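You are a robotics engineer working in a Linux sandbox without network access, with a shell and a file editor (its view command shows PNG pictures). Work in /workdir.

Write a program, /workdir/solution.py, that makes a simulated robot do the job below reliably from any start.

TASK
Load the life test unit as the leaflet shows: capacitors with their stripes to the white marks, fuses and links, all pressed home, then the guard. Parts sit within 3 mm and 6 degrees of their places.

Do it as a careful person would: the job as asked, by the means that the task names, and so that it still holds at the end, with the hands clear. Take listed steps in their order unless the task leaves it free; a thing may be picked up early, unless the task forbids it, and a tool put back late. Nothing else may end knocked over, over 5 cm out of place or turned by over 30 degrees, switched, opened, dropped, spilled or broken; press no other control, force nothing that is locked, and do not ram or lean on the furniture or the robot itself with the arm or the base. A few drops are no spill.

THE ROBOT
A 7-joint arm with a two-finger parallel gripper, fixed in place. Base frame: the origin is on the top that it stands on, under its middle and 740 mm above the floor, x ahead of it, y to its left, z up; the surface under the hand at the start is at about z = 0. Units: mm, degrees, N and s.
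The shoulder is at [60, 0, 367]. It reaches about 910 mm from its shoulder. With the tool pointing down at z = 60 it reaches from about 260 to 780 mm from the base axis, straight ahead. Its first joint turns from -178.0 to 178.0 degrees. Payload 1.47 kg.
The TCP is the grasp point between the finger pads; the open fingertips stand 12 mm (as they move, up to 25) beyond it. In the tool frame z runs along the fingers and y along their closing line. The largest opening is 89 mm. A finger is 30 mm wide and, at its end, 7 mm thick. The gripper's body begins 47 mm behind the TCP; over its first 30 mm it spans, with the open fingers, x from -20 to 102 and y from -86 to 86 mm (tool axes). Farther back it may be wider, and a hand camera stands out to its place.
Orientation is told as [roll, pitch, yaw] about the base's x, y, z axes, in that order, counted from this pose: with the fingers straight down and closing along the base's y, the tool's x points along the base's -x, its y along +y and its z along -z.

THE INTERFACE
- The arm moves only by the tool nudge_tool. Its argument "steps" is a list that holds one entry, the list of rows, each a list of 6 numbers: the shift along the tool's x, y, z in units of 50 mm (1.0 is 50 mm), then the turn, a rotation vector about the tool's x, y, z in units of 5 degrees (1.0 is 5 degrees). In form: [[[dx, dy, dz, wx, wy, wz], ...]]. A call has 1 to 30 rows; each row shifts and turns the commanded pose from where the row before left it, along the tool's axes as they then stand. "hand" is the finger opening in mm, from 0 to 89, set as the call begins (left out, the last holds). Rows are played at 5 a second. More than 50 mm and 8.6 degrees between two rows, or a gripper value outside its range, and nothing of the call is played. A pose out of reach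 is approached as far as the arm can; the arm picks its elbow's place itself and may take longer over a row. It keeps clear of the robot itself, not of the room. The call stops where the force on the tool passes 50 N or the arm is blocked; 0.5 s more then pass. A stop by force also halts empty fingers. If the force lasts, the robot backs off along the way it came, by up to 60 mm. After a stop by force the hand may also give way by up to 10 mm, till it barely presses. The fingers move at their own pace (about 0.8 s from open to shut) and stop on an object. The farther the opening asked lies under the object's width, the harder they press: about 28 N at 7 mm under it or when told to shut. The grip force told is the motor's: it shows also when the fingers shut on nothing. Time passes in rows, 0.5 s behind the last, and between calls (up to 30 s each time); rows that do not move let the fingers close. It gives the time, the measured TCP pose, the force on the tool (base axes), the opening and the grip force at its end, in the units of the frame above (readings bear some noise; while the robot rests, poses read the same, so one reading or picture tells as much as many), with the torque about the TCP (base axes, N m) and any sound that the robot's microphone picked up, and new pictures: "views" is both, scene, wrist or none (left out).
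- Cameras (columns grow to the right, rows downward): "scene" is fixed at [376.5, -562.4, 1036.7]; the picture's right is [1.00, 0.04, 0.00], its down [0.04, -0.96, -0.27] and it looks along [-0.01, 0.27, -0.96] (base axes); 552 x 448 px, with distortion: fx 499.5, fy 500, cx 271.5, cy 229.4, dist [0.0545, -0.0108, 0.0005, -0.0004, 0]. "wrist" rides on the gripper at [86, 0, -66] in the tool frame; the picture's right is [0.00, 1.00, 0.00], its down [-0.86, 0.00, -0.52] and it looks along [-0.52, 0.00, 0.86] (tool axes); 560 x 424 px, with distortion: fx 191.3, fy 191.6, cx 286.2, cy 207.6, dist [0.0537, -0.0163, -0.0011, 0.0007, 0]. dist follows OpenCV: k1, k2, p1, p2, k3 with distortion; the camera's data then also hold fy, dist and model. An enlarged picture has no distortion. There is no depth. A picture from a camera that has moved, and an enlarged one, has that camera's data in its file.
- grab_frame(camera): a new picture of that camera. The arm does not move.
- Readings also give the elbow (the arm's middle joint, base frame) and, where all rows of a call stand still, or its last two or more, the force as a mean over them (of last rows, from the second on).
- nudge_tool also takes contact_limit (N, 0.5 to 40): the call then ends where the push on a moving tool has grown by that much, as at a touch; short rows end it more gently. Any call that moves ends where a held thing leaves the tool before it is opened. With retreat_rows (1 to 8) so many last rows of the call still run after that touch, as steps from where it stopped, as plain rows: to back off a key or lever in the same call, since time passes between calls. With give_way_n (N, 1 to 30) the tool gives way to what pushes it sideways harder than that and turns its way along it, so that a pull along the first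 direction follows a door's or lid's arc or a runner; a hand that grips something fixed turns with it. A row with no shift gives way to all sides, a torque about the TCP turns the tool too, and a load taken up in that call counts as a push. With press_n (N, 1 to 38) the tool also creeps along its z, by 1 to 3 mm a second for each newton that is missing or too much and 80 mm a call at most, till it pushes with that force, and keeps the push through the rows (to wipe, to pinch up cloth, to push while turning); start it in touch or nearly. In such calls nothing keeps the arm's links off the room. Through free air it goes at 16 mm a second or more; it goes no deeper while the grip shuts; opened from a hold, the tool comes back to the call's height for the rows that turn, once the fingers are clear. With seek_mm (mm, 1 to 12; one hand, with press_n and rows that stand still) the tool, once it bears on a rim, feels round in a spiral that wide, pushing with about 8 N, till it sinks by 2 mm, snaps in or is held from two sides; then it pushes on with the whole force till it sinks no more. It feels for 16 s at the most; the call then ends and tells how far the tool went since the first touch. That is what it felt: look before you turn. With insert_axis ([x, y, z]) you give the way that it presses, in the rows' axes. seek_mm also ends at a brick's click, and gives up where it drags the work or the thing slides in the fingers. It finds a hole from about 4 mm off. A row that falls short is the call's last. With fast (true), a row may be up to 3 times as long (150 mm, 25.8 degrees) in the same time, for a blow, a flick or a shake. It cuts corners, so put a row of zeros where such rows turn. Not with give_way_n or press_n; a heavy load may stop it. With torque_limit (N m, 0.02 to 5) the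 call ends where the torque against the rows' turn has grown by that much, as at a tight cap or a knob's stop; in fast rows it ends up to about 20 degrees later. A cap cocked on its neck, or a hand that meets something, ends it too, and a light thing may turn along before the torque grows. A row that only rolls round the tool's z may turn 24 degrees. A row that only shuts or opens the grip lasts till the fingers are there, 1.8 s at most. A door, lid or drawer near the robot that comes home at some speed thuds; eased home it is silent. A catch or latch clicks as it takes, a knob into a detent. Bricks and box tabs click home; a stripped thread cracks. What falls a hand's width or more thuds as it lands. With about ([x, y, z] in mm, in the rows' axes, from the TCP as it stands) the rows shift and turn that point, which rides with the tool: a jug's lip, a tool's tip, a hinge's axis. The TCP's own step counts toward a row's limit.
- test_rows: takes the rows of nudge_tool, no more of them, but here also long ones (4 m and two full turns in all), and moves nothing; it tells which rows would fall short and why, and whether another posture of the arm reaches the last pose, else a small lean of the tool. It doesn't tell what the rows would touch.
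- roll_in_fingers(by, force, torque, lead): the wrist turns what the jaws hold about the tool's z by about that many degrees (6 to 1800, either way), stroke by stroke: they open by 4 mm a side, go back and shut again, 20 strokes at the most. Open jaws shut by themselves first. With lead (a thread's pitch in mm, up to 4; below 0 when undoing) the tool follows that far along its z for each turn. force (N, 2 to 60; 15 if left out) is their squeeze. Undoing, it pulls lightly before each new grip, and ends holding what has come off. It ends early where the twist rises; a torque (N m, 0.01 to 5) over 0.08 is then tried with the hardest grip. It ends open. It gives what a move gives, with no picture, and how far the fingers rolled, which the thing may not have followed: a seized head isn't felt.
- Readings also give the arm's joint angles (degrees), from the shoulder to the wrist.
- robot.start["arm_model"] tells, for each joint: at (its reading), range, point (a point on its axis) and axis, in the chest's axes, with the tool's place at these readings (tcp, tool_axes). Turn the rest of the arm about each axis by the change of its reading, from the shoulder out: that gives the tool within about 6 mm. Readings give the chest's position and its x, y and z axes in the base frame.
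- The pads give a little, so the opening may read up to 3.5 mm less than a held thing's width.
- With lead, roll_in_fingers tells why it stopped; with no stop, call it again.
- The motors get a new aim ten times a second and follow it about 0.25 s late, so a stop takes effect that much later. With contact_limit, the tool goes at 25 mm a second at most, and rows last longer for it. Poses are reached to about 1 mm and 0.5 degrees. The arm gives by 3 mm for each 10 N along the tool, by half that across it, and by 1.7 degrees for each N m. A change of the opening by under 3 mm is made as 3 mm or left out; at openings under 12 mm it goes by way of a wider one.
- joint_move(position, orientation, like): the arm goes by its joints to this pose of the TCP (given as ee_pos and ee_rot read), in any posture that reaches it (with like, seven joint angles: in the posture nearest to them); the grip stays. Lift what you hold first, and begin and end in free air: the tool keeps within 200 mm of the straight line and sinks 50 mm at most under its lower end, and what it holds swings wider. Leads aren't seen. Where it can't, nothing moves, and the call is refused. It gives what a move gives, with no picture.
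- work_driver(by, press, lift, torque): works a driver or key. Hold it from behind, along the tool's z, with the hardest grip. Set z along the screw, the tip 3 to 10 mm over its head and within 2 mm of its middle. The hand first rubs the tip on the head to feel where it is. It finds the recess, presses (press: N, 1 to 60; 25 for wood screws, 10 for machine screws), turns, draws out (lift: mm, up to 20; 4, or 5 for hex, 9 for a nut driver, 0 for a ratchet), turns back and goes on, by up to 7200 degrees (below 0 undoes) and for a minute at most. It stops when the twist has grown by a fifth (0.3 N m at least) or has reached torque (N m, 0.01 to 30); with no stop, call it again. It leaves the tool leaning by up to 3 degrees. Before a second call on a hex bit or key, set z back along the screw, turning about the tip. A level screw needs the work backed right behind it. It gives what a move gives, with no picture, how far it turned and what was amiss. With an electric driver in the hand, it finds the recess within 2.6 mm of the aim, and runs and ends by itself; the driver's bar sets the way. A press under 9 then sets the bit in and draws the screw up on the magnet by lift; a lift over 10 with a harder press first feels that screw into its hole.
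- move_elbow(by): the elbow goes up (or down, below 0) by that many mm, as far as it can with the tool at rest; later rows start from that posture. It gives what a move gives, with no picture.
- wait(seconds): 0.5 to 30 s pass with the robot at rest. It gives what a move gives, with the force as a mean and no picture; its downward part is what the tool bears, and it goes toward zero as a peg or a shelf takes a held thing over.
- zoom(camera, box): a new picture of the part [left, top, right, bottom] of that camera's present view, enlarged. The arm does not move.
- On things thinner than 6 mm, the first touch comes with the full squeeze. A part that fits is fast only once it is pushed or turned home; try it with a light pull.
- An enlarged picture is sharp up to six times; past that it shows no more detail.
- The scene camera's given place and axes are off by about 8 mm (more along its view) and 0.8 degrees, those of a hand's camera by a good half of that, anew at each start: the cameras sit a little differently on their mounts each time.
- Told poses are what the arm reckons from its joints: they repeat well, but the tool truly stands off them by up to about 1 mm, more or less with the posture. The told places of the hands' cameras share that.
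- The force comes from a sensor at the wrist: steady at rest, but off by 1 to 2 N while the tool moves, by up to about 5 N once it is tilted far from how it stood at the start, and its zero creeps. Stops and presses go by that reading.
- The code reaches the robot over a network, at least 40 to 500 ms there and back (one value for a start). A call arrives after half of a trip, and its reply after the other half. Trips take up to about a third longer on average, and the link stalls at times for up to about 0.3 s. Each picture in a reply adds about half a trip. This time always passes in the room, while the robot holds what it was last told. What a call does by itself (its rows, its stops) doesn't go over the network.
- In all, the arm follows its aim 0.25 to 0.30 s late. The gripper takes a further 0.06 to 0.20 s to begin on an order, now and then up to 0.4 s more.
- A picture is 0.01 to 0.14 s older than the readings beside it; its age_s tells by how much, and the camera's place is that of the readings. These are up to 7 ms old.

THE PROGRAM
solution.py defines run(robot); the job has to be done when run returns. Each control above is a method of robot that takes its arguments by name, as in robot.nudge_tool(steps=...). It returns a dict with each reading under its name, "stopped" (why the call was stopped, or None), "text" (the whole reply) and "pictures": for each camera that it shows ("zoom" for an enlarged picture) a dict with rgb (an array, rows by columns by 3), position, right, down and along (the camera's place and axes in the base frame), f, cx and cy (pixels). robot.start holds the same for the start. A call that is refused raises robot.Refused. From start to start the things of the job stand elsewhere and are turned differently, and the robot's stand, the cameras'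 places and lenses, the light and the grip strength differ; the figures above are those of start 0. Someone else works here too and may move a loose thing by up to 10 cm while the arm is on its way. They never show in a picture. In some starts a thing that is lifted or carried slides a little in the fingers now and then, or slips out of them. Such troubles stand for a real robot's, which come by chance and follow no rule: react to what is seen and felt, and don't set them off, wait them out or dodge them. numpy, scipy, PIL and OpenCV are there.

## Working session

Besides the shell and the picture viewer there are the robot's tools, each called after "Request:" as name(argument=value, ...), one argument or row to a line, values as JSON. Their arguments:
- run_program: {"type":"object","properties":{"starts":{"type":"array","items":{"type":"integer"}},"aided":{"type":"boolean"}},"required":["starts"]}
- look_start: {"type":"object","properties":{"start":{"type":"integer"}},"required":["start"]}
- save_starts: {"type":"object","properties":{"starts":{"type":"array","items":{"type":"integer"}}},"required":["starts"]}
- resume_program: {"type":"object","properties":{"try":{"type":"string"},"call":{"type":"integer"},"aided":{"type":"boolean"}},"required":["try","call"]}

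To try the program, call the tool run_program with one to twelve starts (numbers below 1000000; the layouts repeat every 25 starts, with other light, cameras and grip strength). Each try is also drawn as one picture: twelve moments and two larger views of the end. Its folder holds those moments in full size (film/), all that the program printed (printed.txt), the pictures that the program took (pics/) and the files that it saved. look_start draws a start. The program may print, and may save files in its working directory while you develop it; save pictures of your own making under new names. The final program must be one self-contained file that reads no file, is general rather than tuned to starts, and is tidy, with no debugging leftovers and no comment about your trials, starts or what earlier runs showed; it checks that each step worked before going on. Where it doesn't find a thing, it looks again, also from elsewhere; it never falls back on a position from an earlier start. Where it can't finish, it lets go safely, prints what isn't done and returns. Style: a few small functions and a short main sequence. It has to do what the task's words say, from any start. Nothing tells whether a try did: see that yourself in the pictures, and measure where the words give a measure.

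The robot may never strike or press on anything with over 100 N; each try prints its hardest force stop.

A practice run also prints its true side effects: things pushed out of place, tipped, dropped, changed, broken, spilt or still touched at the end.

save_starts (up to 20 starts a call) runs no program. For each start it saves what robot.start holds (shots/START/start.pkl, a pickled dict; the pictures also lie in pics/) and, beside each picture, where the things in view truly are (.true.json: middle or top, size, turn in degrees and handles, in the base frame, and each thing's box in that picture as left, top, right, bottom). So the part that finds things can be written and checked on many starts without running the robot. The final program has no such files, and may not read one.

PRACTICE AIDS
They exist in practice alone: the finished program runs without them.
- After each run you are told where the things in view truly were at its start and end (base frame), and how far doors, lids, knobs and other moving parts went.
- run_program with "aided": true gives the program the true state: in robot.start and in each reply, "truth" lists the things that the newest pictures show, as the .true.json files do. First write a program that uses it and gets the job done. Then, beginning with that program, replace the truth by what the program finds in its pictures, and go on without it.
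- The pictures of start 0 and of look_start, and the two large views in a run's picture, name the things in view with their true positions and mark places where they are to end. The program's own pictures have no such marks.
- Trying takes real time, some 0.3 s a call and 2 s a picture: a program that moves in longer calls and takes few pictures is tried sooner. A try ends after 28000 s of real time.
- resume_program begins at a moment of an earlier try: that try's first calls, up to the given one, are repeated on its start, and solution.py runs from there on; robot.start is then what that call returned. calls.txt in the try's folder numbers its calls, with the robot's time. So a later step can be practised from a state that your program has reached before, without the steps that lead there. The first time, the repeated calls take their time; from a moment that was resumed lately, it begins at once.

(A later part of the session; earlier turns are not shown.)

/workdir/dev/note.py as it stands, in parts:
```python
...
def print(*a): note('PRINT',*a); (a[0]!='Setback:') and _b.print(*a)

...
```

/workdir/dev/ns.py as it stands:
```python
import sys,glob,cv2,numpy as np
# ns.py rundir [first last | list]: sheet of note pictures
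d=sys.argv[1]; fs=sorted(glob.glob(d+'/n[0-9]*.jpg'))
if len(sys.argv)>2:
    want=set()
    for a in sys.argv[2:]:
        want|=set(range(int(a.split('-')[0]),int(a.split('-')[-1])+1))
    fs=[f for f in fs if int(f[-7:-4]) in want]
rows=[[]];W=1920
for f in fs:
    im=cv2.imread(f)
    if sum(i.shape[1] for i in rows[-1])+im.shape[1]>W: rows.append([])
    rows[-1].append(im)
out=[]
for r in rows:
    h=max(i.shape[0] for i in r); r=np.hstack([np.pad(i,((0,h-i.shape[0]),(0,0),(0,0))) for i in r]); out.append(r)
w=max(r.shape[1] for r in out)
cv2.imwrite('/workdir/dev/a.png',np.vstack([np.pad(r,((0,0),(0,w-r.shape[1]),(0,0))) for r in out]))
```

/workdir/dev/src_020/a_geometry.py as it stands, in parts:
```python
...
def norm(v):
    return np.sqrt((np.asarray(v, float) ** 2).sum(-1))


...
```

```bash
cd /workdir; grep -v "  push\|  ease\|settle\|before press\|find_unit\|posture differs" runs/026_start107/log.txt | sed -n '/===== 3/,$p' | cut -c1-200 | awk '{$2="";$3="";print}' | head -120
```

```text
t903   ===== 3 call 452
t903   MOVE socket3 brown capacitor [ 322.05 -478.59 22.56] False True 5.56 29.29 60.00 0.87 [ 394.4 -435.1 34.8 0. 0. 60. ] 25 35
t911   [057] hover brown capacitor at [ 323.3 -477.5 22.6] z[ 0.03 -1. 0.01] sup 0.02 col 0.0 mar 0 1.68 1.23 | err [-30.7 -48.5 -2.5] tilt 90 yaw 130/5
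t922   [058] measure brown capacitor at [ 305.7 -472.6 0.6] z[ 0.14 -0.37 0.92] sup [0.08 0.05] col [0. 0.] mar 288 | err [-48.7 -45.5 -27.2] tilt 90 yaw 130/-73
t922   PRINT Setback: no brown capacitor is there
t922   SETBACK no brown capacitor is there
t980   [059] measure brown capacitor at [ 350.8 -428.8 22.8] z[-0.77 -0.64 -0.01] sup [0.98 0.95] col [0.93 0.88] mar 367 | err [-0.9 -0.9 -2.2] tilt 90 yaw 130/129
t980   stock []
t980   MOVE socket3 brown capacitor [ 350.82 -428.78 22.83] False True 2.62 30.38 60.00 0.87 [ 394.5 -436.4 34.8 -0. -0. -150. ] 25 35
t988   [060] hover brown capacitor at [ 351.2 -428.6 22.8] z[-0.76 -0.65 -0.01] sup 0.93 col 0.94 mar 0 0.38 0.74 | err [-0.6 -0.7 -2.2] tilt 90 yaw 130/129
t994   down False [ 0.06 0.07 -0.6 ] [-0.4, 0.0, 0.1]
t995   grip 24.80 25 28.20 [0.0, -0.3, 1.0]
t1001   [061] held brown capacitor at [ 350.7 -428.6 67. ] z[-0.77 -0.64 -0.01] sup 0.86 col 0.53 mar 0 [ 0.1 -0.1 0.3 -0.2 -0.2 0.9] | err [-1. -0.7 -2. ] tilt 90 yaw 130/129
t1011   [062] held brown capacitor at [ 395.1 -435.1 78.9] z[0. 0. 1.] sup 0.92 col 0.71 mar 0 [-0.7 -1. -0.9 -0.1 -0.4 1.1] | err [-0.9 -1.1 -0.1] tilt 0 yaw -150/-150
t1023   peck 1.50 [-0.12 -0.23 1.6 ] True [ 0.3 -0.4 0.4 -0.02 0.02 -0.04]
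t1024   sink [ 0.01 -0.25 1.6 ] True [0.3, -0.3, 1.0]
t1029   MOVE socket3 brown capacitor [ 394.54 -436.64 36.35] True True 1.18 0.25 0.28 0.00 [ 545.2 -184.6 50.6 -0.3 0.1 -91.4] 25 35
t1044   [063] hover brown capacitor at [ 394.1 -435.9 36.2] z[-0.01 -0.01 1. ] sup 0.86 col 0.9 mar 0 0.91 0.87 | err [-1.9 -1.9 0.2] tilt 0 yaw -151/-150
t1050   down False [-0. -0.01 0.21] [-0.1, -0.3, 0.2]
t1052   grip 24.80 25 28.40 [0.0, -0.1, 0.2]
t1057   [064] held brown capacitor at [ 394.6 -434.5 79.3] z[0. 0. 1.] sup 0.9 col 0.86 mar 0 [-0.8 -0.6 -1.6 0.1 -0. 2.4] | err [-0.4 -0.5 -1.7] tilt 0 yaw -150/-148
t1062   [065] held brown capacitor at [ 544.9 -183.8 116.3] z[0.01 0.01 1. ] sup 0.87 col 0.55 mar 0 [-0.9 -0.9 -1.7 -0.2 -0.2 17.4] | err [-0.2 -0.8 -1.7] tilt 0 yaw -94/-76
t1062   [066] sight socket3 2 [ 0.45 -0.26] 0.90
t1075   peck 1.50 [-0.06 -0.07 6.3 ] True [-0.1 -0.5 0.2 0.1 -0.03 0.05]
t1078   sink [ 0.34 -0.62 4.39] True [0.1, -0.4, 0.4]
t1093   touch [-0.08 0.28 7.44] [0.2, 0.0, 0.7]
t1120   [068] home brown capacitor at [ 540.8 -185.9 50.6] z[ 0. -0.05 1. ] sup 0.67 col 0.66 mar 0 True 6.54 [ 1.6 -4. -0. -0.2 2.8 -9.8] | err [-4.2 -0.8 -6.4] tilt 9 yaw -106/-10
t1135   [069] measure brown capacitor at [ 544.4 -186.2 56.2] z[-0.05 -0.15 0.99] sup [0.95 0.93] col [0.69 0.88] mar 666 | err [-0.5 -0.8 -0.8] tilt 9 yaw -106/-105
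t1135   MOVE socket3 brown capacitor [ 544.38 -186.22 56.18] True True 1.26 8.95 0.28 0.00 [ 545.5 -184.4 50.6 -0.3 0.1 -91.4] 25 35
t1152   [070] hover brown capacitor at [ 544.5 -187.5 56.1] z[-0.05 -0.14 0.99] sup 0.8 col 0.65 mar 0 1.26 0.26 | err [-0.4 -2. -0.9] tilt 9 yaw -106/-105
t1158   down False [ 0.17 -0.45 0.18] [0.2, -0.1, 0.2]
t1159   grip 24.80 25 27.70 [0.9, 0.1, 0.9]
t1165   [071] held brown capacitor at [ 541.8 -187.7 101. ] z[-0.05 -0.14 0.99] sup 0.83 col 0.51 mar 0 [-0. -0.2 -0.2 0.4 -0.4 0.7] | err [-0.1 -1.3 -1. ] tilt 9 yaw -105/-104
t1169   [072] held brown capacitor at [ 545.4 -184. 116.3] z[0.01 0. 1. ] sup 0.82 col 0.55 mar 0 [-0.2 -0.3 0. 0.4 -0.5 0.9] | err [ 0.4 -2. -0.7] tilt 0 yaw -93/-91
t1169   [073] sight socket3 2 [ 0.38 -0.77] 0.90
t1182   peck 1.50 [ 0.61 -0.38 6.42] True [-0.2 0. 0.8 0. -0.03 0.01]
t1186   sink [ 0.81 -0.28 4.52] True [0.8, -0.3, 1.0]
t1200   touch [0.1 0.16 6.04] [0.8, -0.2, 0.8]
t1224   [075] home brown capacitor at [ 546.2 -184.6 50.5] z[-0. 0.02 1. ] sup 0.87 col 0.55 mar 0 True 0.24 [ 0.5 0.9 -0. 0.3 -1. 0.2] | err [ 0.2 -0.7 -0.5] tilt 1 yaw -91/-91
t1224   ===== 4 call 619
t1224   MOVE socket4 blue capacitor [ 586.74 -511.66 24.97] False True 4.61 21.60 15.00 -0.26 [ 428.6 -396.4 25.7 51. -74.3 -7.1] 30 40
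t1238   [076] hover blue capacitor at [ 587.7 -511.9 25.1] z[-0.09 -1. 0.02] sup 0.93 col 0.68 mar 0 0.96 0.45 | err [-0.1 -1. -2. ] tilt 90 yaw -5/-3
t1244   down False [-0.49 0.27 0.34] [0.2, -0.3, 0.7]
t1245   grip 29.60 30 27.60 [-0.4, -0.5, 1.7]
t1250   [077] held blue capacitor at [ 575.5 -510.1 68.6] z[-0.1 -0.99 -0. ] sup 0.96 col 0.73 mar 0 [-0.1 1.6 -0.7 0.1 -0.9 9.8] | err [-0.2 -0.2 -1.3] tilt 90 yaw -6/-6
t1257   [078] held blue capacitor at [ 428.5 -396.6 71.3] z[-0.86 -0.5 -0. ] sup 0.98 col 0.75 mar 0 [ 0.6 0.6 0.2 0.2 0. -0.4] | err [ 0.1 -0.1 -1.7] tilt 90 yaw -59/-60
t1264   sink [-0.2 0.12 -0.58] True [0.6, -0.2, 0.4]
t1277   [079] measure blue capacitor at [ 429.4 -400.3 24.5] z[0.86 0.51 0.01] sup [0.89 0.72] col [0.72 0.71] mar 141 | err [-6.2 -3.8 -2.5] tilt 90 yaw -60/118
t1277   MOVE socket4 blue capacitor [ 429.36 -400.29 24.48] False True 4.65 29.36 60.00 0.87 [ 394.5 -436.4 38.8 -0. -0. -90. ] 30 40
t1286   [080] hover blue capacitor at [ 429.5 -400.3 24.6] z[ 0.86 0.51 -0.01] sup 0.67 col 0.6 mar 0 0.20 1.12 | err [-6.1 -3.8 -2.4] tilt 90 yaw -60/122
t1292   down False [-0.01 -0.12 -0.41] [0.5, 0.0, 0.1]
t1293   grip 29.10 30 27.90 [0.6, -0.1, 0.2]
t1299   [081] held blue capacitor at [ 429.6 -399.9 69.7] z[ 0.86 0.51 -0.01] sup 0.56 col 0.73 mar 0 [-0.6 -0. 0. 0.3 1.1 0.5] | err [-6. -4.5 -1.2] tilt 90 yaw -60/122
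t1313   [082] held blue capacitor at [ 394.4 -435.1 82.2] z[0.01 0.03 1. ] sup 0.5 col 0.57 mar 0 [-1.3 -0.3 -0.3 -0.3 -0.6 2.2] | err [ 0.4 -1.1 -6.8] tilt 180 yaw 131/-88
t1313   PRINT Setback: the part in the fingers can't be made out
t1313   SETBACK the part in the fingers can't be made out
t1340   sink [0.97 0.18 0.33] True [0.8, 0.1, 0.6]
t1397   [083] measure blue capacitor at [ 430.4 -399.7 24.5] z[0.86 0.51 0.01] sup [0.92 0.72] col [0.72 0.71] mar 166 | err [-6.2 -4.2 -2.5] tilt 90 yaw -59/120
t1397   stock []
t1397   MOVE socket4 blue capacitor [ 430.39 -399.7 24.55] False True 4.68 29.62 60.00 0.87 [ 394.7 -435.3 38.8 -0. -0. -90. ] 30 40
t1405   [084] hover blue capacitor at [ 430. -399.9 24.7] z[ 0.86 0.51 -0.01] sup 0.66 col 0.6 mar 0 0.47 1.20 | err [-6.6 -4.5 -2.2] tilt 90 yaw -59/124
t1411   down False [ 0.45 -0.8 -0.22] [1.2, 0.1, 0.1]
t1413   grip 29.60 30 28.20 [1.3, 0.0, 0.2]
t1418   [085] held blue capacitor at [ 430.3 -400.3 69.9] z[ 0.85 0.52 -0.01] sup 0.54 col 0.75 mar 0 [-0.7 -0.4 0.2 0. 1.3 -0. ] | err [-6.3 -3.9 -2. ] tilt 90 yaw -59/124
t1430   [086] held blue capacitor at [ 395.2 -433.3 84.7] z[0.01 0.01 1. ] sup 0.58 col 0.52 mar 0 [-1.9 -0.7 0.3 -0.2 0.7 20.3] | err [ 0.2 -0.3 -6.3] tilt 179 yaw 131/-70
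t1443   peck 1.50 [-0.67 -0.15 1.5 ] True [ 0. -0.1 0.9 0.01 -0.01 -0.02]
t1445   sink [-0.67 -0.15 1.5 ] True [0.9, -0.2, 1.1]
t1449   MOVE socket4 blue capacitor [ 394.06 -435.44 40.25] True True 0.81 0.10 0.28 0.00 [ 544.2 -242.3 54.7 -0.3 0.1 -91.2] 30 40
t1472   [087] hover blue capacitor at [ 394.2 -435.7 40.1] z[ 0. -0.03 1. ] sup 0.6 col 0.51 mar 0 0.35 6.51 | err [-0.8 -1.6 -5.9] tilt 180 yaw 111/-96
t1478   down False [0.02 0.4 0.77] [0.6, 0.0, 0.1]
t1479   grip 30.10 30 28.20 [0.9, -0.1, 0.4]
t1485   [088] held blue capacitor at [ 394.6 -436.2 83.9] z[ 0.02 -0.08 1. ] sup 0.69 col 0.52 mar 0 [ 0.1 0.2 -0.4 -1.3 4.5 -8.4] | err [-0.5 -2. -6.1] tilt 180 yaw 111/-98
t1490   [089] held blue capacitor at [ 542.8 -240.2 120.4] z[0. 0. 1.] sup 0.71 col 0.76 mar 0 [-0.6 -0.6 0.6 -0.2 -0. 3.7] | err [-0.2 -3.2 -6.6] tilt 175 yaw 117/-88
t1490   [090] sight socket4 2 [0.22 0.62] 0.93
t1503   peck 1.50 [ 0.24 -0.25 8.07] True [ 0. -0.6 0.1 0.03 -0.05 0. ]
t1506   peck 3.50 [ 0.14 -0.55 4.57] False [-0.1 -0.5 0.2 0.03 -0.03 0.01]
t1509   sink [ 1.04 -1.11 1.46] False [-2.3, 0.7, 7.7]
t1524   touch [ 0.73 -0.12 7.02] [0.7, -0.1, 0.7]
t1552   [092] home blue capacitor at [ 544. -242.5 54.7] z[-0. 0.01 1. ] sup 0.37 col 0.66 mar 0 True 6.32 [-0.6 -0.1 0. 0.4 -0.2 3.9] | err [-2. -1.5 -7.3] tilt 179 yaw 115/-87
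t1562   [093] measure blue capacitor at [ 544.6 -242.4 55.1] z[-0.04 -0.04 -1. ] sup [0.9 0.92] col [0.91 0.78] mar 1302 | err [-1.3 -1.3 -1. ] tilt 179 yaw 115/115
t1578   [094] measure blue capacitor at [ 545.4 -242.1 55.1] z[ 0.02 -0.02 -1. ] sup [0.81 0.82] col [0.87 0.83] mar 1351 | err [-0.7 -1. -0.9] tilt 179 yaw 115/115
t1578   MOVE socket4 blue capacitor [ 545.38 -242.09 55.15] False True 4.55 15.87 40.64 0.62 [ 376.8 -275.3 33.7 -34.5 -128.6 49. ] 30 40
t1597   [095] hover blue capacitor at [ 544.4 -242.2 55.1] z[ 0.01 -0.01 -1. ] sup 0.83 col 0.76 mar 0 0.97 0.78 | err [-1.6 -1.2 -0.9] tilt 179 yaw 115/115
t1602   down False [-0.06 0.15 0.35] [-0.1, 0.0, -0.3]
t1604   grip 29.60 30 27.80 [0.0, -0.1, -0.3]
t1610   [096] held blue capacitor at [ 543.5 -241.3 99.8] z[ 0.01 -0.01 -1. ] sup 0.84 col 0.57 mar 0 [ 0.4 -0.3 0.5 0.1 0.3 0.7] | err [-1.6 -1.3 -1.2] tilt 179 yaw 115/115
t1618   [097] held blue capacitor at [ 377.6 -274.7 78.5] z[-0.71 -0.4 -0.58] sup 0.78 col 0.7 mar 0 [-0.1 0.5 0.3 -0.3 0.4 0.3] | err [-1.3 -1.5 0.3] tilt 123 yaw 138/139
t1624   sink [ 0.36 -0.13 1.48] True [1.0, 0.0, 0.4]
t1638   [098] measure blue capacitor at [ 388.6 -267.6 24.9] z[-0.84 -0.54 0.03] sup [0.94 0.96] col [0.63 0.73] mar 275 | err [-0.8 -1. -2.1] tilt 90 yaw 123/121
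t1638   MOVE socket4 blue capacitor [ 388.63 -267.56 24.94] False True 2.62 43.23 45.00 0.71 [ 394.7 -435.3 38.8 0. 0. 120. ] 30 40
t1649   [099] hover blue capacitor at [ 389.4 -267.1 24.9] z[-0.84 -0.54 -0.01] sup 0.9 col 0.56 mar 0 0.91 2.51 | err [-0.1 -0.5 -2.1] tilt 90 yaw 123/123
t1654   down False [ 0.35 0.24 -0.42] [0.1, 0.0, -0.6]
t1656   grip 29.10 30 27.30 [0.2, 0.0, -0.3]
t1661   [100] held blue capacitor at [ 389.1 -267.6 69.1] z[-0.84 -0.54 0.03] sup 0.87 col 0.45 mar 0 [-0.8 0.6 0.8 -0.1 -0.1 0.5] | err [-0.4 -1. -3. ] tilt 90 yaw 123/121
t1670   [101] held blue capacitor at [ 395.2 -433.7 83.6] z[ 0. -0. 1.] sup 0.9 col 0.62 mar 0 [ 0.3 -0.2 -0.4 -0.2 -0.3 0.9] | err [-0.8 -1.7 -0.4] tilt 1 yaw 121/120
t1682   peck 1.50 [-0.19 -0.16 1.04] True [ 0. -0.3 0.6 -0.02 -0.01 0.02]
t1683   sink [-0.1 -0.18 1.07] True [0.2, 0.1, 0.8]
t1688   MOVE socket4 blue capacitor [ 394.63 -435.48 39.83] True True 1.00 0.21 0.28 -0.00 [ 544.3 -242.3 54.7 -0.3 0.1 -91.3] 30 40
t1702   [102] hover blue capacitor at [ 394.3 -433.2 39.6] z[0. 0.01 1. ] sup 0.86 col 0.56 mar 0 2.29 0.51 | err [-1.7 -0.3 -0.4] tilt 0 yaw 120/120
t1708   down False [-0.47 0.04 0.1 ] [0.5, 0.0, -0.1]
t1710   grip 29.60 30 27.10 [0.4, 0.1, 0.2]
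t1715   [103] held blue capacitor at [ 395.8 -433.2 82.8] z[0.01 0. 1. ] sup 0.93 col 0.58 mar 0 [-0.4 -1. -1.4 0.4 -0.1 -0.8] | err [-1.2 -0.2 -1.2] tilt 0 yaw 120/119
t1721   [104] held blue capacitor at [ 544.3 -241.9 120.5] z[0. 0.01 1. ] sup 0.88 col 0.73 mar 0 [-0.6 -1.4 -1.3 0.3 -0.2 -0.8] | err [ 0.3 -0.9 -1.5] tilt 1 yaw -91/-92
t1721   [105] sight socket4 2 [ 0.44 -0.03] 0.90
t1735   peck 1.50 [ 0.29 -0.05 7.31] True [ 0.6 -0.2 -0.2 0.03 0.03 -0.01]
t1739   sink [ 1.18 -0.39 5.11] True [1.2, -0.9, 1.5]
t1752   touch [ 0.26 -0.33 8.42] [0.5, -0.2, 0.4]
t1783   [107] home blue capacitor at [ 544.5 -241.7 54.7] z[0.03 0.01 1. ] sup 0.85 col 0.77 mar 0 True 1.02 [-0.6 0.3 -0. -1.2 -0.5 -0.3] | err [-0.6 -0.8 -1.3] tilt 1 yaw -91/-91
t1783   ===== 5 call 890
t1783   MOVE socket5 brown capacitor [ 313.33 -373.13 23.19] False True 8.22 46.53 45.00 -0.71 [ 394.7 -435.3 34.8 -0. -0. -150. ] 25 35
t1793   [108] hover brown capacitor at [ 314. -373. 23.2] z[-0.97 -0.23 0. ] sup 1.0 col 0.92 mar 0 0.72 0.20 | err [-0. -0.4 -1.8] tilt 90 yaw 103/102
t1798   down False [-0.15 -0.01 0.81] [0.3, -0.2, -0.2]
t1800   grip 24.80 25 27.70 [0.2, -0.2, 0.0]
t1805   [109] held brown capacitor at [ 316.5 -384.2 65.8] z[-0.97 -0.23 0.01] sup 0.89 col 0.77 mar 0 [-0.3 0.3 0. -0. 0.3 -2.2] | err [-0.5 -0.6 -2.3] tilt 90 yaw 103/100
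t1813   [110] held brown capacitor at [ 395.9 -435.3 80.5] z[-0.08 0. 1. ] sup 0.93 col 0.46 mar 0 [-0.9 1. -1.8 2.1 4.2 -3.6] | err [ 2.1 -0.3 -1.4] tilt 0 yaw -148/-151
t1824   peck 1.50 [-0.22 -0.32 4.96] True [-0.2 -0.2 0.5 0. -0.08 0. ]
t1826   peck 3.50 [-0.22 -0.42 4.96] True [ 0. -0.2 0.6 0. -0.06 0. ]
t1837   peck 1.50 [-1.24 1.15 4.72] True [-0.4 -0.4 1.4 0.03 -0.08 0.03]
t1839   peck 3.50 [-0.34 1.55 4.82] True [-0.4 -0.5 0.8 0.02 -0.09 0.04]
t1859   peck 1.50 [ 2.37 -0.81 3.52] True [ 0.6 -0.3 0.2 0.02 -0.01 0.01]
```

```bash
cd /workdir; python dev/ns.py runs/026_start107 63-65 76-86
```

```text
(no output)
```

View /workdir/dev/a.png

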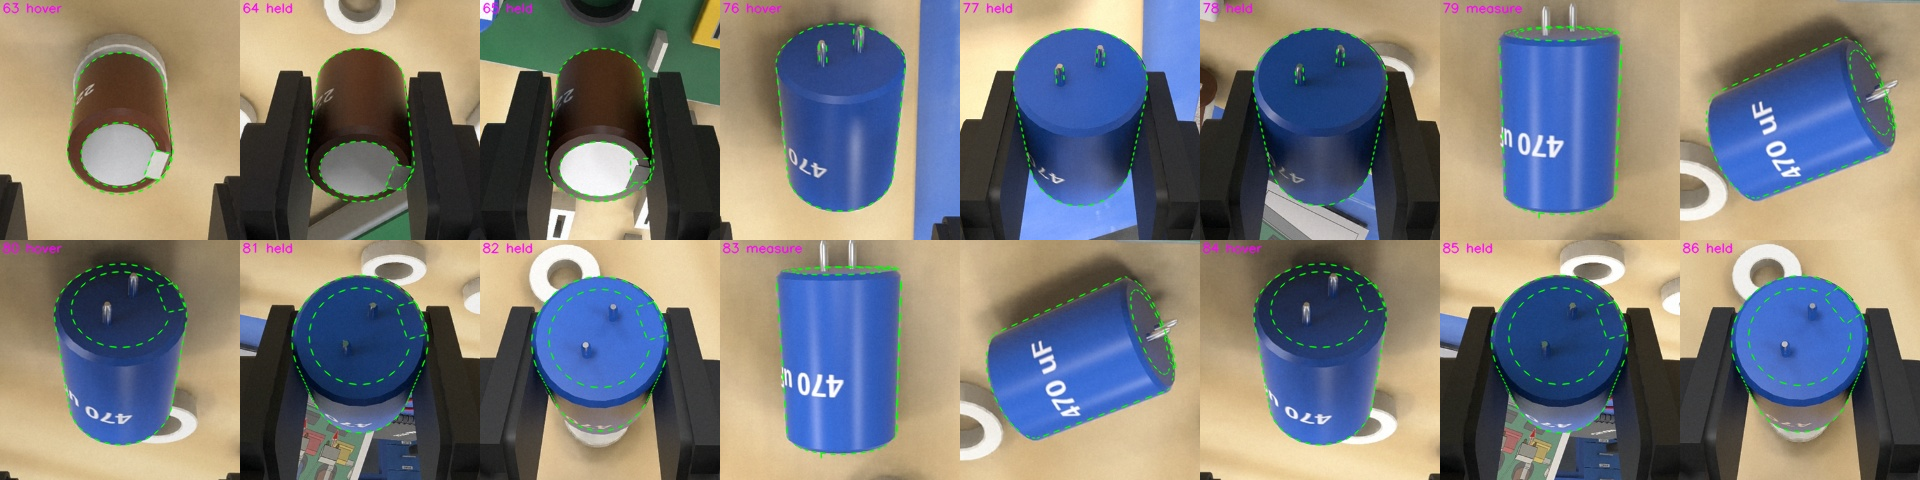

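```bash
cd /workdir; cat > dev/st.py <<'E'
import glob,re,numpy as np,sys
np.set_printoptions(precision=2,suppress=True,linewidth=200)
num=r'[-+]?\d+\.?\d*'
rows=[]
for d in sorted(sum((glob.glob(f'/workdir/runs/{r}_start*') for r in sys.argv[1:]),[])):
    prev=None
    for l in open(d+'/log.txt'):
        m=re.search(r'\[(\d+)\] (measure|hover|held|home) (\w+ \w+|link|guard) at \[(.*?)\] z\[(.*?)\] sup (\[.*?\]|\S+) col (\[.*?\]|\S+) mar (\S+)(.*)\| err \[(.*?)\] tilt (\S+) yaw (\S+)/(\S+)',l)
        if not m: continue
        f=lambda s:np.array(re.findall(num,s),float)
        r=dict(d=d.split('/')[-1],n=int(m[1]),what=m[2],kind=m[3],p=f(m[4]),z=f(m[5]),sup=f(m[6]),col=f(m[7]),mar=float(m[8]),rest=f(m[9]),err=f(m[10]),tilt=float(m[11]),yt=float(m[12]),ye=float(m[13]))
        if r['what']=='held' and prev and prev['what']=='held': r['what']='held2'
        rows.append(r); prev=r
if __name__=='__main__':
    for fam in ('blue cap','brown cap','fuse','link'):
        R=[r for r in rows if fam in r['kind'] and r['what']=='measure' and (r['sup']>.7).sum()>=2]
        ok=np.array([r['mar'] for r in R if np.linalg.norm(r['err'][:2])<3.5 and abs(r['err'][2])<4.5]); bad=[(r['d'][4:],r['n'],len(r['sup']),r['mar'],r['err']) for r in R if not(np.linalg.norm(r['err'][:2])<3.5 and abs(r['err'][2])<4.5)]
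        print(fam,len(ok),np.percentile(ok,[0,5,10,20,30,50,80]),'bad',bad)
    for what in ('hover','held','held2','home'):
        for fam in ('blue cap','brown cap','fuse','link'):
            R=[r for r in rows if fam in r['kind'] and r['what']==what and np.linalg.norm(r['err'])<4.5]
            s=f"{what} {fam} {len(R)} sup {np.percentile([r['sup'][0] for r in R],[0,2,5,10,50])}"
            U=[r for r in R if r['tilt']<5]
            if U:
                per=360 if 'cap' in fam else 180
                e=np.array([(r['ye']-r['yt']+per/2)%per-per/2 for r in U]); s+=f" upright {len(U)} yaw err {np.percentile(abs(e),[50,80,90,95,100])}"
            print(s)
E
python dev/st.py 021 025 026
```

```text
blue cap 88 [ 26.  129.9 177.5 232.  306.7 397.5 692.6] bad [('start7', 3, 2, 52.0, array([ 3.7, -5. , -0.9])), ('start104', 3, 2, 163.0, array([-6.3, -2.2, -0.8])), ('start107', 79, 2, 141.0, array([-6.2, -3.8, -2.5])), ('start107', 83, 2, 166.0, array([-6.2, -4.2, -2.5]))]
brown cap 79 [ 46.  140.5 180.6 220.6 291.4 377.  551.8] bad []
fuse 103 [152.  240.7 472.4 642.8 677.  736.  798.6] bad [('start12', 26, 2, 799.0, array([73.9, -9.6, -2.7]))]
link 49 [214.  375.4 401.4 411.  446.2 471.  517.2] bad []
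hover blue cap 77 sup [0.76 0.8  0.83 0.84 0.93] upright 37 yaw err [  1.    3.    5.2  59.  136. ]
hover brown cap 76 sup [0.54 0.79 0.8  0.85 0.93] upright 37 yaw err [ 1.   1.   2.4  6.  32. ]
hover fuse 92 sup [0.54 0.69 0.76 0.8  0.91] upright 3 yaw err [0.  0.6 0.8 0.9 1. ]
hover link 42 sup [0.82 0.82 0.9  0.91 1.  ]
held blue cap 71 sup [0.75 0.76 0.78 0.82 0.87] upright 32 yaw err [  1.     4.8    8.7   60.25 135.  ]
held brown cap 67 sup [0.77 0.8  0.8  0.84 0.88] upright 30 yaw err [ 0.   1.2  2.2  7.3 14. ]
held fuse 92 sup [0.68 0.73 0.76 0.79 0.9 ] upright 15 yaw err [0.  1.  1.  1.3 2. ]
held link 42 sup [0.71 0.75 0.78 0.8  0.88] upright 2 yaw err [0.5  0.8  0.9  0.95 1.  ]
held2 blue cap 71 sup [0.74 0.77 0.81 0.82 0.89] upright 64 yaw err [  1.    9.   16.2  81.8 141. ]
held2 brown cap 67 sup [0.79 0.79 0.81 0.83 0.88] upright 61 yaw err [ 1.  3.  9. 15. 18.]
held2 fuse 88 sup [0.64 0.72 0.77 0.8  0.89] upright 49 yaw err [0. 1. 1. 1. 1.]
held2 link 36 sup [0.68 0.69 0.76 0.79 0.85] upright 28 yaw err [0.   1.   1.   1.65 2.  ]
home blue cap 32 sup [0.79 0.79 0.81 0.82 0.87] upright 32 yaw err [0. 1. 1. 1. 1.]
home brown cap 33 sup [0.82 0.82 0.82 0.82 0.85] upright 33 yaw err [0.  0.  0.8 1.  1. ]
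home fuse 39 sup [0.68 0.71 0.73 0.73 0.77] upright 39 yaw err [0.  0.  0.2 1.  1. ]
home link 25 sup [1. 1. 1. 1. 1.] upright 25 yaw err [0. 0. 0. 0. 1.]
```

```bash
cd /workdir; grep -v "  push\|  ease\|settle\|before press\|find_unit\|posture differs\| down \| grip " runs/026_start107/log.txt | sed -n '/^t1859/,$p' | cut -c1-200 | awk '{$2="";$3="";print}' | head -50
```

```text
t1859   peck 1.50 [ 2.37 -0.81 3.52] True [ 0.6 -0.3 0.2 0.02 -0.01 0.01]
t1862   peck 3.50 [ 2.12 -1.12 -0.25] True [ 0.8 -0.2 1.3 -0.01 -0.02 0. ]
t1864   sink [ 2.14 -1.06 -0.2 ] True [2.6, -0.9, -0.2]
t1868   MOVE socket5 brown capacitor [ 396.87 -436.36 34.55] True True 1.41 0.36 0.28 -0.00 [ 542.9 -300.4 50.8 -0.3 0.1 -91.2] 25 35
t1882   [111] hover brown capacitor at [ 391.2 -437. 34.4] z[0. 0. 1.] sup 0.96 col 0.9 mar 0 5.66 5.46 | err [-0.8 -1.1 -1.6] tilt 0 yaw -146/-145
t1892   [112] measure brown capacitor at [ 391.1 -436.9 34.2] z[0. 0. 1.] sup [0.92 0.93] col [0.79 0.9 ] mar 694 | err [-0.9 -0.9 -1.8] tilt 0 yaw -146/-146
t1892   MOVE socket5 brown capacitor [ 391.11 -436.92 34.17] True True 1.15 0.07 0.28 -0.00 [ 543.3 -300.3 50.8 -0.3 0.1 -91.1] 25 35
t1906   [113] hover brown capacitor at [ 391.3 -436.8 34.1] z[-0. 0.01 1. ] sup 0.97 col 0.7 mar 0 0.24 0.42 | err [-0.7 -0.8 -1.9] tilt 0 yaw -146/-146
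t1920   [114] held brown capacitor at [ 391. -437. 78.6] z[0. 0.01 1. ] sup 0.9 col 0.63 mar 0 [ 0.3 -0.1 -0.1 0.5 -0.3 -0.1] | err [-1. -0. -1.4] tilt 0 yaw -146/-147
t1924   [115] held brown capacitor at [ 543.2 -300. 116.4] z[0.01 0.01 1. ] sup 0.91 col 0.61 mar 0 [ 0.2 0. -0.1 0.4 -0.2 0. ] | err [-0.8 -1.1 -1.6] tilt 1 yaw -90/-91
t1924   [116] sight socket5 2 [-0.1 -0.11] 0.90
t1938   peck 1.50 [0.36 0.14 6.73] True [ 0.4 0.2 0.6 0.01 0.05 -0.03]
t1941   sink [ 1. -0.34 3.54] False [-1.8, 2.4, 10.3]
t1956   touch [ 0.08 -0.23 6.6 ] [0.5, 0.0, 0.8]
t1978   [118] home brown capacitor at [ 543.9 -300. 50.9] z[0.01 0.01 1. ] sup 0.82 col 0.5 mar 0 True 1.00 [-0. 0.5 0.1 -0.1 -0.7 -0.2] | err [-0.2 -1.1 -2.1] tilt 1 yaw -91/-91
t1978   ===== 6 call 993
t1978   MOVE socket6 yellow fuse [ 298.67 -175.21 14.98] True True 6.71 67.05 22.25 -0.38 [ 491.9 -182.9 56.9 0.1 0.3 88.7] 28.80 38.80
t1993   [119] hover yellow fuse at [ 298.6 -174.8 14.9] z[ 0.15 -0.99 -0.01] sup 0.9 col 0.98 mar 0 0.39 1.04 | err [-0.2 0.7 -2. ] tilt 90 yaw 9/8
t2006   [120] held yellow fuse at [ 298.5 -174.7 59.1] z[ 0.15 -0.99 0. ] sup 0.9 col 0.98 mar 0 [-0.3 -0.2 -0.2 0.3 -0.3 0.1] | err [-0.3 0.8 -1.9] tilt 90 yaw 9/9
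t2018   [121] held yellow fuse at [ 476.6 -182.6 119.7] z[0. 0. 1.] sup 0.94 col 0.98 mar 0 [-0.2 1.1 -1.4 0.4 -0.2 -0. ] | err [ 0.6 -0.6 -1.9] tilt 0 yaw 89/89
t2018   [122] sight socket6 1 [0.37 0.02] 0.68
t2032   peck 1.50 [ 0.75 -0.09 2.45] True [-0.5 -0.2 0.8 0.06 -0.02 0.02]
t2035   sink [ 0.49 -0.09 -0.31] False [-1.4, 0.6, 5.3]
t2049   touch [ 0.6 -0.58 7.41] [0.2, 0.2, 1.1]
t2067   [124] home yellow fuse at [ 492.5 -182.6 51.2] z[0.02 0.01 1. ] sup 0.78 col 0.99 mar 0 True 0.91 [-0.4 0.4 0. -0.6 -0.3 0.3] | err [-0.6 -0.6 -1.4] tilt 1 yaw 89/-91
t2067   ===== 7 call 1040
t2067   MOVE socket7 red fuse [ 322.95 -225.78 14.64] True True 7.62 37.45 52.25 -0.79 [ 490.8 -241. 57.1 0.1 0.3 88.7] 28.80 38.80
t2082   [125] hover red fuse at [ 323.1 -225.5 14.6] z[-0.72 -0.69 0.01] sup 1.0 col 1.0 mar 0 0.34 0.67 | err [-0.9 0.4 -2.4] tilt 90 yaw -46/-46
t2095   [126] held red fuse at [ 323.6 -225. 58.9] z[-0.72 -0.69 0.01] sup 1.0 col 0.99 mar 0 [-0.1 -0.7 -0.2 -0.4 -0.2 0.2] | err [-0.3 -0.1 -2.2] tilt 90 yaw -46/-46
t2095   refused joint_move was refused: it found no way there; nothing moved [ -80. 44. 9. 118. -140. -44. 28.] [-61. 24. 5. 134. -11. -5. 29.] [ 316.1 -232.7 86.3 -146.7
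t2109   [127] held red fuse at [ 458.3 -240.3 106.5] z[0. 0.01 1. ] sup 0.95 col 0.91 mar 0 [ 0.2 1.1 -1.7 -0.2 0. 0. ] | err [ 0.3 -0.3 -2.1] tilt 0 yaw 89/89
t2109   [128] sight socket7 1 [0.26 0.35] 0.31
t2122   peck 1.50 [ 0.34 -0.66 5.67] True [ 0.2 0.2 0.2 -0.02 -0.01 -0.01]
t2124   peck 3.50 [0.84 0.04 4.77] True [-0.2 0.1 1.4 -0.02 0.01 -0.04]
t2135   peck 1.50 [-0.41 -0.51 4.68] True [ 0.2 -0.2 0.4 0. -0.05 0.02]
t2137   peck 3.50 [-0.64 -0.74 4.62] True [-0.3 -0.4 0.9 0.03 -0.08 0.02]
t2152   peck 1.50 [-0.61 0.43 4.58] True [-0.1 0.1 0.8 -0.05 -0.03 -0.05]
t2154   peck 3.50 [-0.39 0.22 4.62] True [ 0.3 0.3 1. -0.04 -0.02 -0.04]
t2168   peck 1.50 [-1.14 0.11 4.72] True [-0.3 -0.1 0.5 0. -0.08 0.01]
t2170   peck 3.50 [-1.04 -0.04 4.72] True [-0.1 -0.3 0.6 -0.01 -0.09 0. ]
t2182   peck 1.50 [1.34 0.83 4.17] True [ 0.7 0.1 -0.2 0.02 -0.06 0.02]
t2184   peck 3.50 [ 1.36 -0.32 2.22] True [ 0.6 0.2 1. -0.01 -0.07 0. ]
t2186   sink [ 1.54 -0.22 1.77] True [1.0, 0.3, 0.3]
t2203   touch [ 0.71 -0.19 8.79] [0.4, 0.0, 1.1]
t2223   [130] home red fuse at [ 490.7 -240.6 51.4] z[0. 0. 1.] sup 0.75 col 0.99 mar 0 True 0.89 [-0.6 0.2 0. 0.2 -0.2 -0.4] | err [-0.3 -0.6 -2.2] tilt 1 yaw 89/-91
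t2223   ===== 8 call 1128
t2223   MOVE socket8 orange fuse [ 341.9 -164.05 14.81] True True 7.33 36.95 52.25 -0.79 [ 489.5 -299.2 57.2 0.1 0.3 89. ] 28.80 38.80
t2236   [131] hover orange fuse at [ 342.6 -164.1 14.8] z[-0.71 -0.71 0.02] sup 1.0 col 1.0 mar 0 0.66 0.54 | err [-0.5 -0.2 -2.3] tilt 90 yaw -45/-45
t2249   [132] held orange fuse at [ 342.1 -163.2 59.7] z[-0.71 -0.71 0.02] sup 1.0 col 0.95 mar 0 [-0.3 -0.3 0. -0.4 -0.2 0.1] | err [ 0. -0.3 -2.4] tilt 90 yaw -45/-45
t2249   refused joint_move was refused: it found no way there; nothing moved [ -83. 17. 33. 152. 61. 32. -153.] [-52. 21. 1. 139. 115. 41. 22.] [ 334.6 -170.6 86.6 -146.8
```

```bash
cd /workdir; cat > /tmp/x.py <<'E'
import sys; sys.argv=['','021','025','026']; sys.path.insert(0,'/workdir/dev')
from st import *
seq=[]
for i,r in enumerate(rows):
    if 'cap' in r['kind'] and r['what']=='hover' and r['tilt']<12:
        s=[r]+[q for q in rows[i+1:i+4] if q['d']==r['d']]
        k=1
        while k<len(s) and s[k]['what'] in('held','held2','home'): k+=1
        s=s[:k]; e=[(q['ye']-q['yt']+180)%360-180 for q in s]
        if max(map(abs,e))>2.5: print(r['d'],r['n'],r['kind'][:5],'moved',r['rest'],[(q['what'],int(x),float(q['sup'][0])) for q,x in zip(s,e)])
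E
python /tmp/x.py
```

```text
026_start100 18 blue  moved [0.51 0.88] [('hover', 1, 0.92), ('held', -2, 0.89), ('held2', -4, 0.86), ('home', 0, 0.86)]
026_start100 27 brown moved [2.03 0.79] [('hover', 0, 0.86), ('held', 0, 0.89), ('held2', 4, 0.83), ('home', 0, 0.84)]
026_start101 46 brown moved [3.04 3.45] [('hover', 18, 0.89), ('held', 14, 0.8), ('held2', 15, 0.79), ('home', 88, 0.39)]
026_start101 63 blue  moved [1.91 4.84] [('hover', -2, 0.84), ('held', -6, 0.85), ('held2', -5, 0.86), ('home', 1, 0.82)]
026_start102 16 blue  moved [1.6  3.11] [('hover', -4, 0.93), ('held', 2, 0.75), ('held2', 2, 0.74), ('home', -1, 0.87)]
026_start104 39 blue  moved [0.43 2.46] [('hover', 7, 0.89), ('held', 9, 0.87), ('held2', 11, 0.84), ('home', 0, 0.87)]
026_start104 52 brown moved [1.97 4.64] [('hover', 3, 0.92), ('held', 10, 0.88), ('held2', 5, 0.91), ('home', 0, 0.87)]
026_start104 64 blue  moved [0.89 1.68] [('hover', 40, 0.87), ('held', 31, 0.88), ('held2', 32, 0.89), ('home', 26, 0.31)]
026_start107 63 brown moved [0.91 0.87] [('hover', 1, 0.86), ('held', 2, 0.9), ('held2', 18, 0.87), ('home', 5, 0.67)]
026_start109 16 blue  moved [ 0.88 15.02] [('hover', 3, 0.82)]
026_start109 18 blue  moved [0.15 1.94] [('hover', -3, 0.95), ('held', 5, 0.87), ('held2', 4, 0.91), ('home', 0, 0.87)]
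026_start109 62 blue  moved [0.84 3.65] [('hover', -136, 0.77), ('held', -96, 0.8), ('held2', -89, 0.82), ('home', -94, 0.37)]
026_start112 34 blue  moved [2.28 5.88] [('hover', 4, 0.94), ('held', 1, 0.85), ('held2', 1, 0.88), ('home', 0, 0.79)]
026_start116 36 blue  moved [0.57 1.34] [('hover', -135, 0.85), ('held', -135, 0.77), ('held2', -134, 0.76), ('home', -131, 0.42)]
026_start116 70 blue  moved [1.28 9.13] [('hover', 3, 0.87)]
026_start121 43 brown moved [ 5.81 12.96] [('hover', 32, 0.85)]
026_start121 63 brown moved [0.96 0.47] [('hover', 0, 0.95), ('held', -4, 0.85), ('held2', 0, 0.83), ('home', 0, 0.89)]
026_start123 16 blue  moved [2.25 0.52] [('hover', 0, 0.82), ('held', 4, 0.92), ('held2', 4, 0.85), ('home', 1, 0.83)]
026_start123 29 brown moved [ 4.68 12.41] [('hover', 3, 0.99)]
026_start123 69 blue  moved [0.99 5.02] [('hover', 0, 0.84), ('held', 5, 0.89), ('held2', 6, 0.91), ('home', 0, 0.87)]
```

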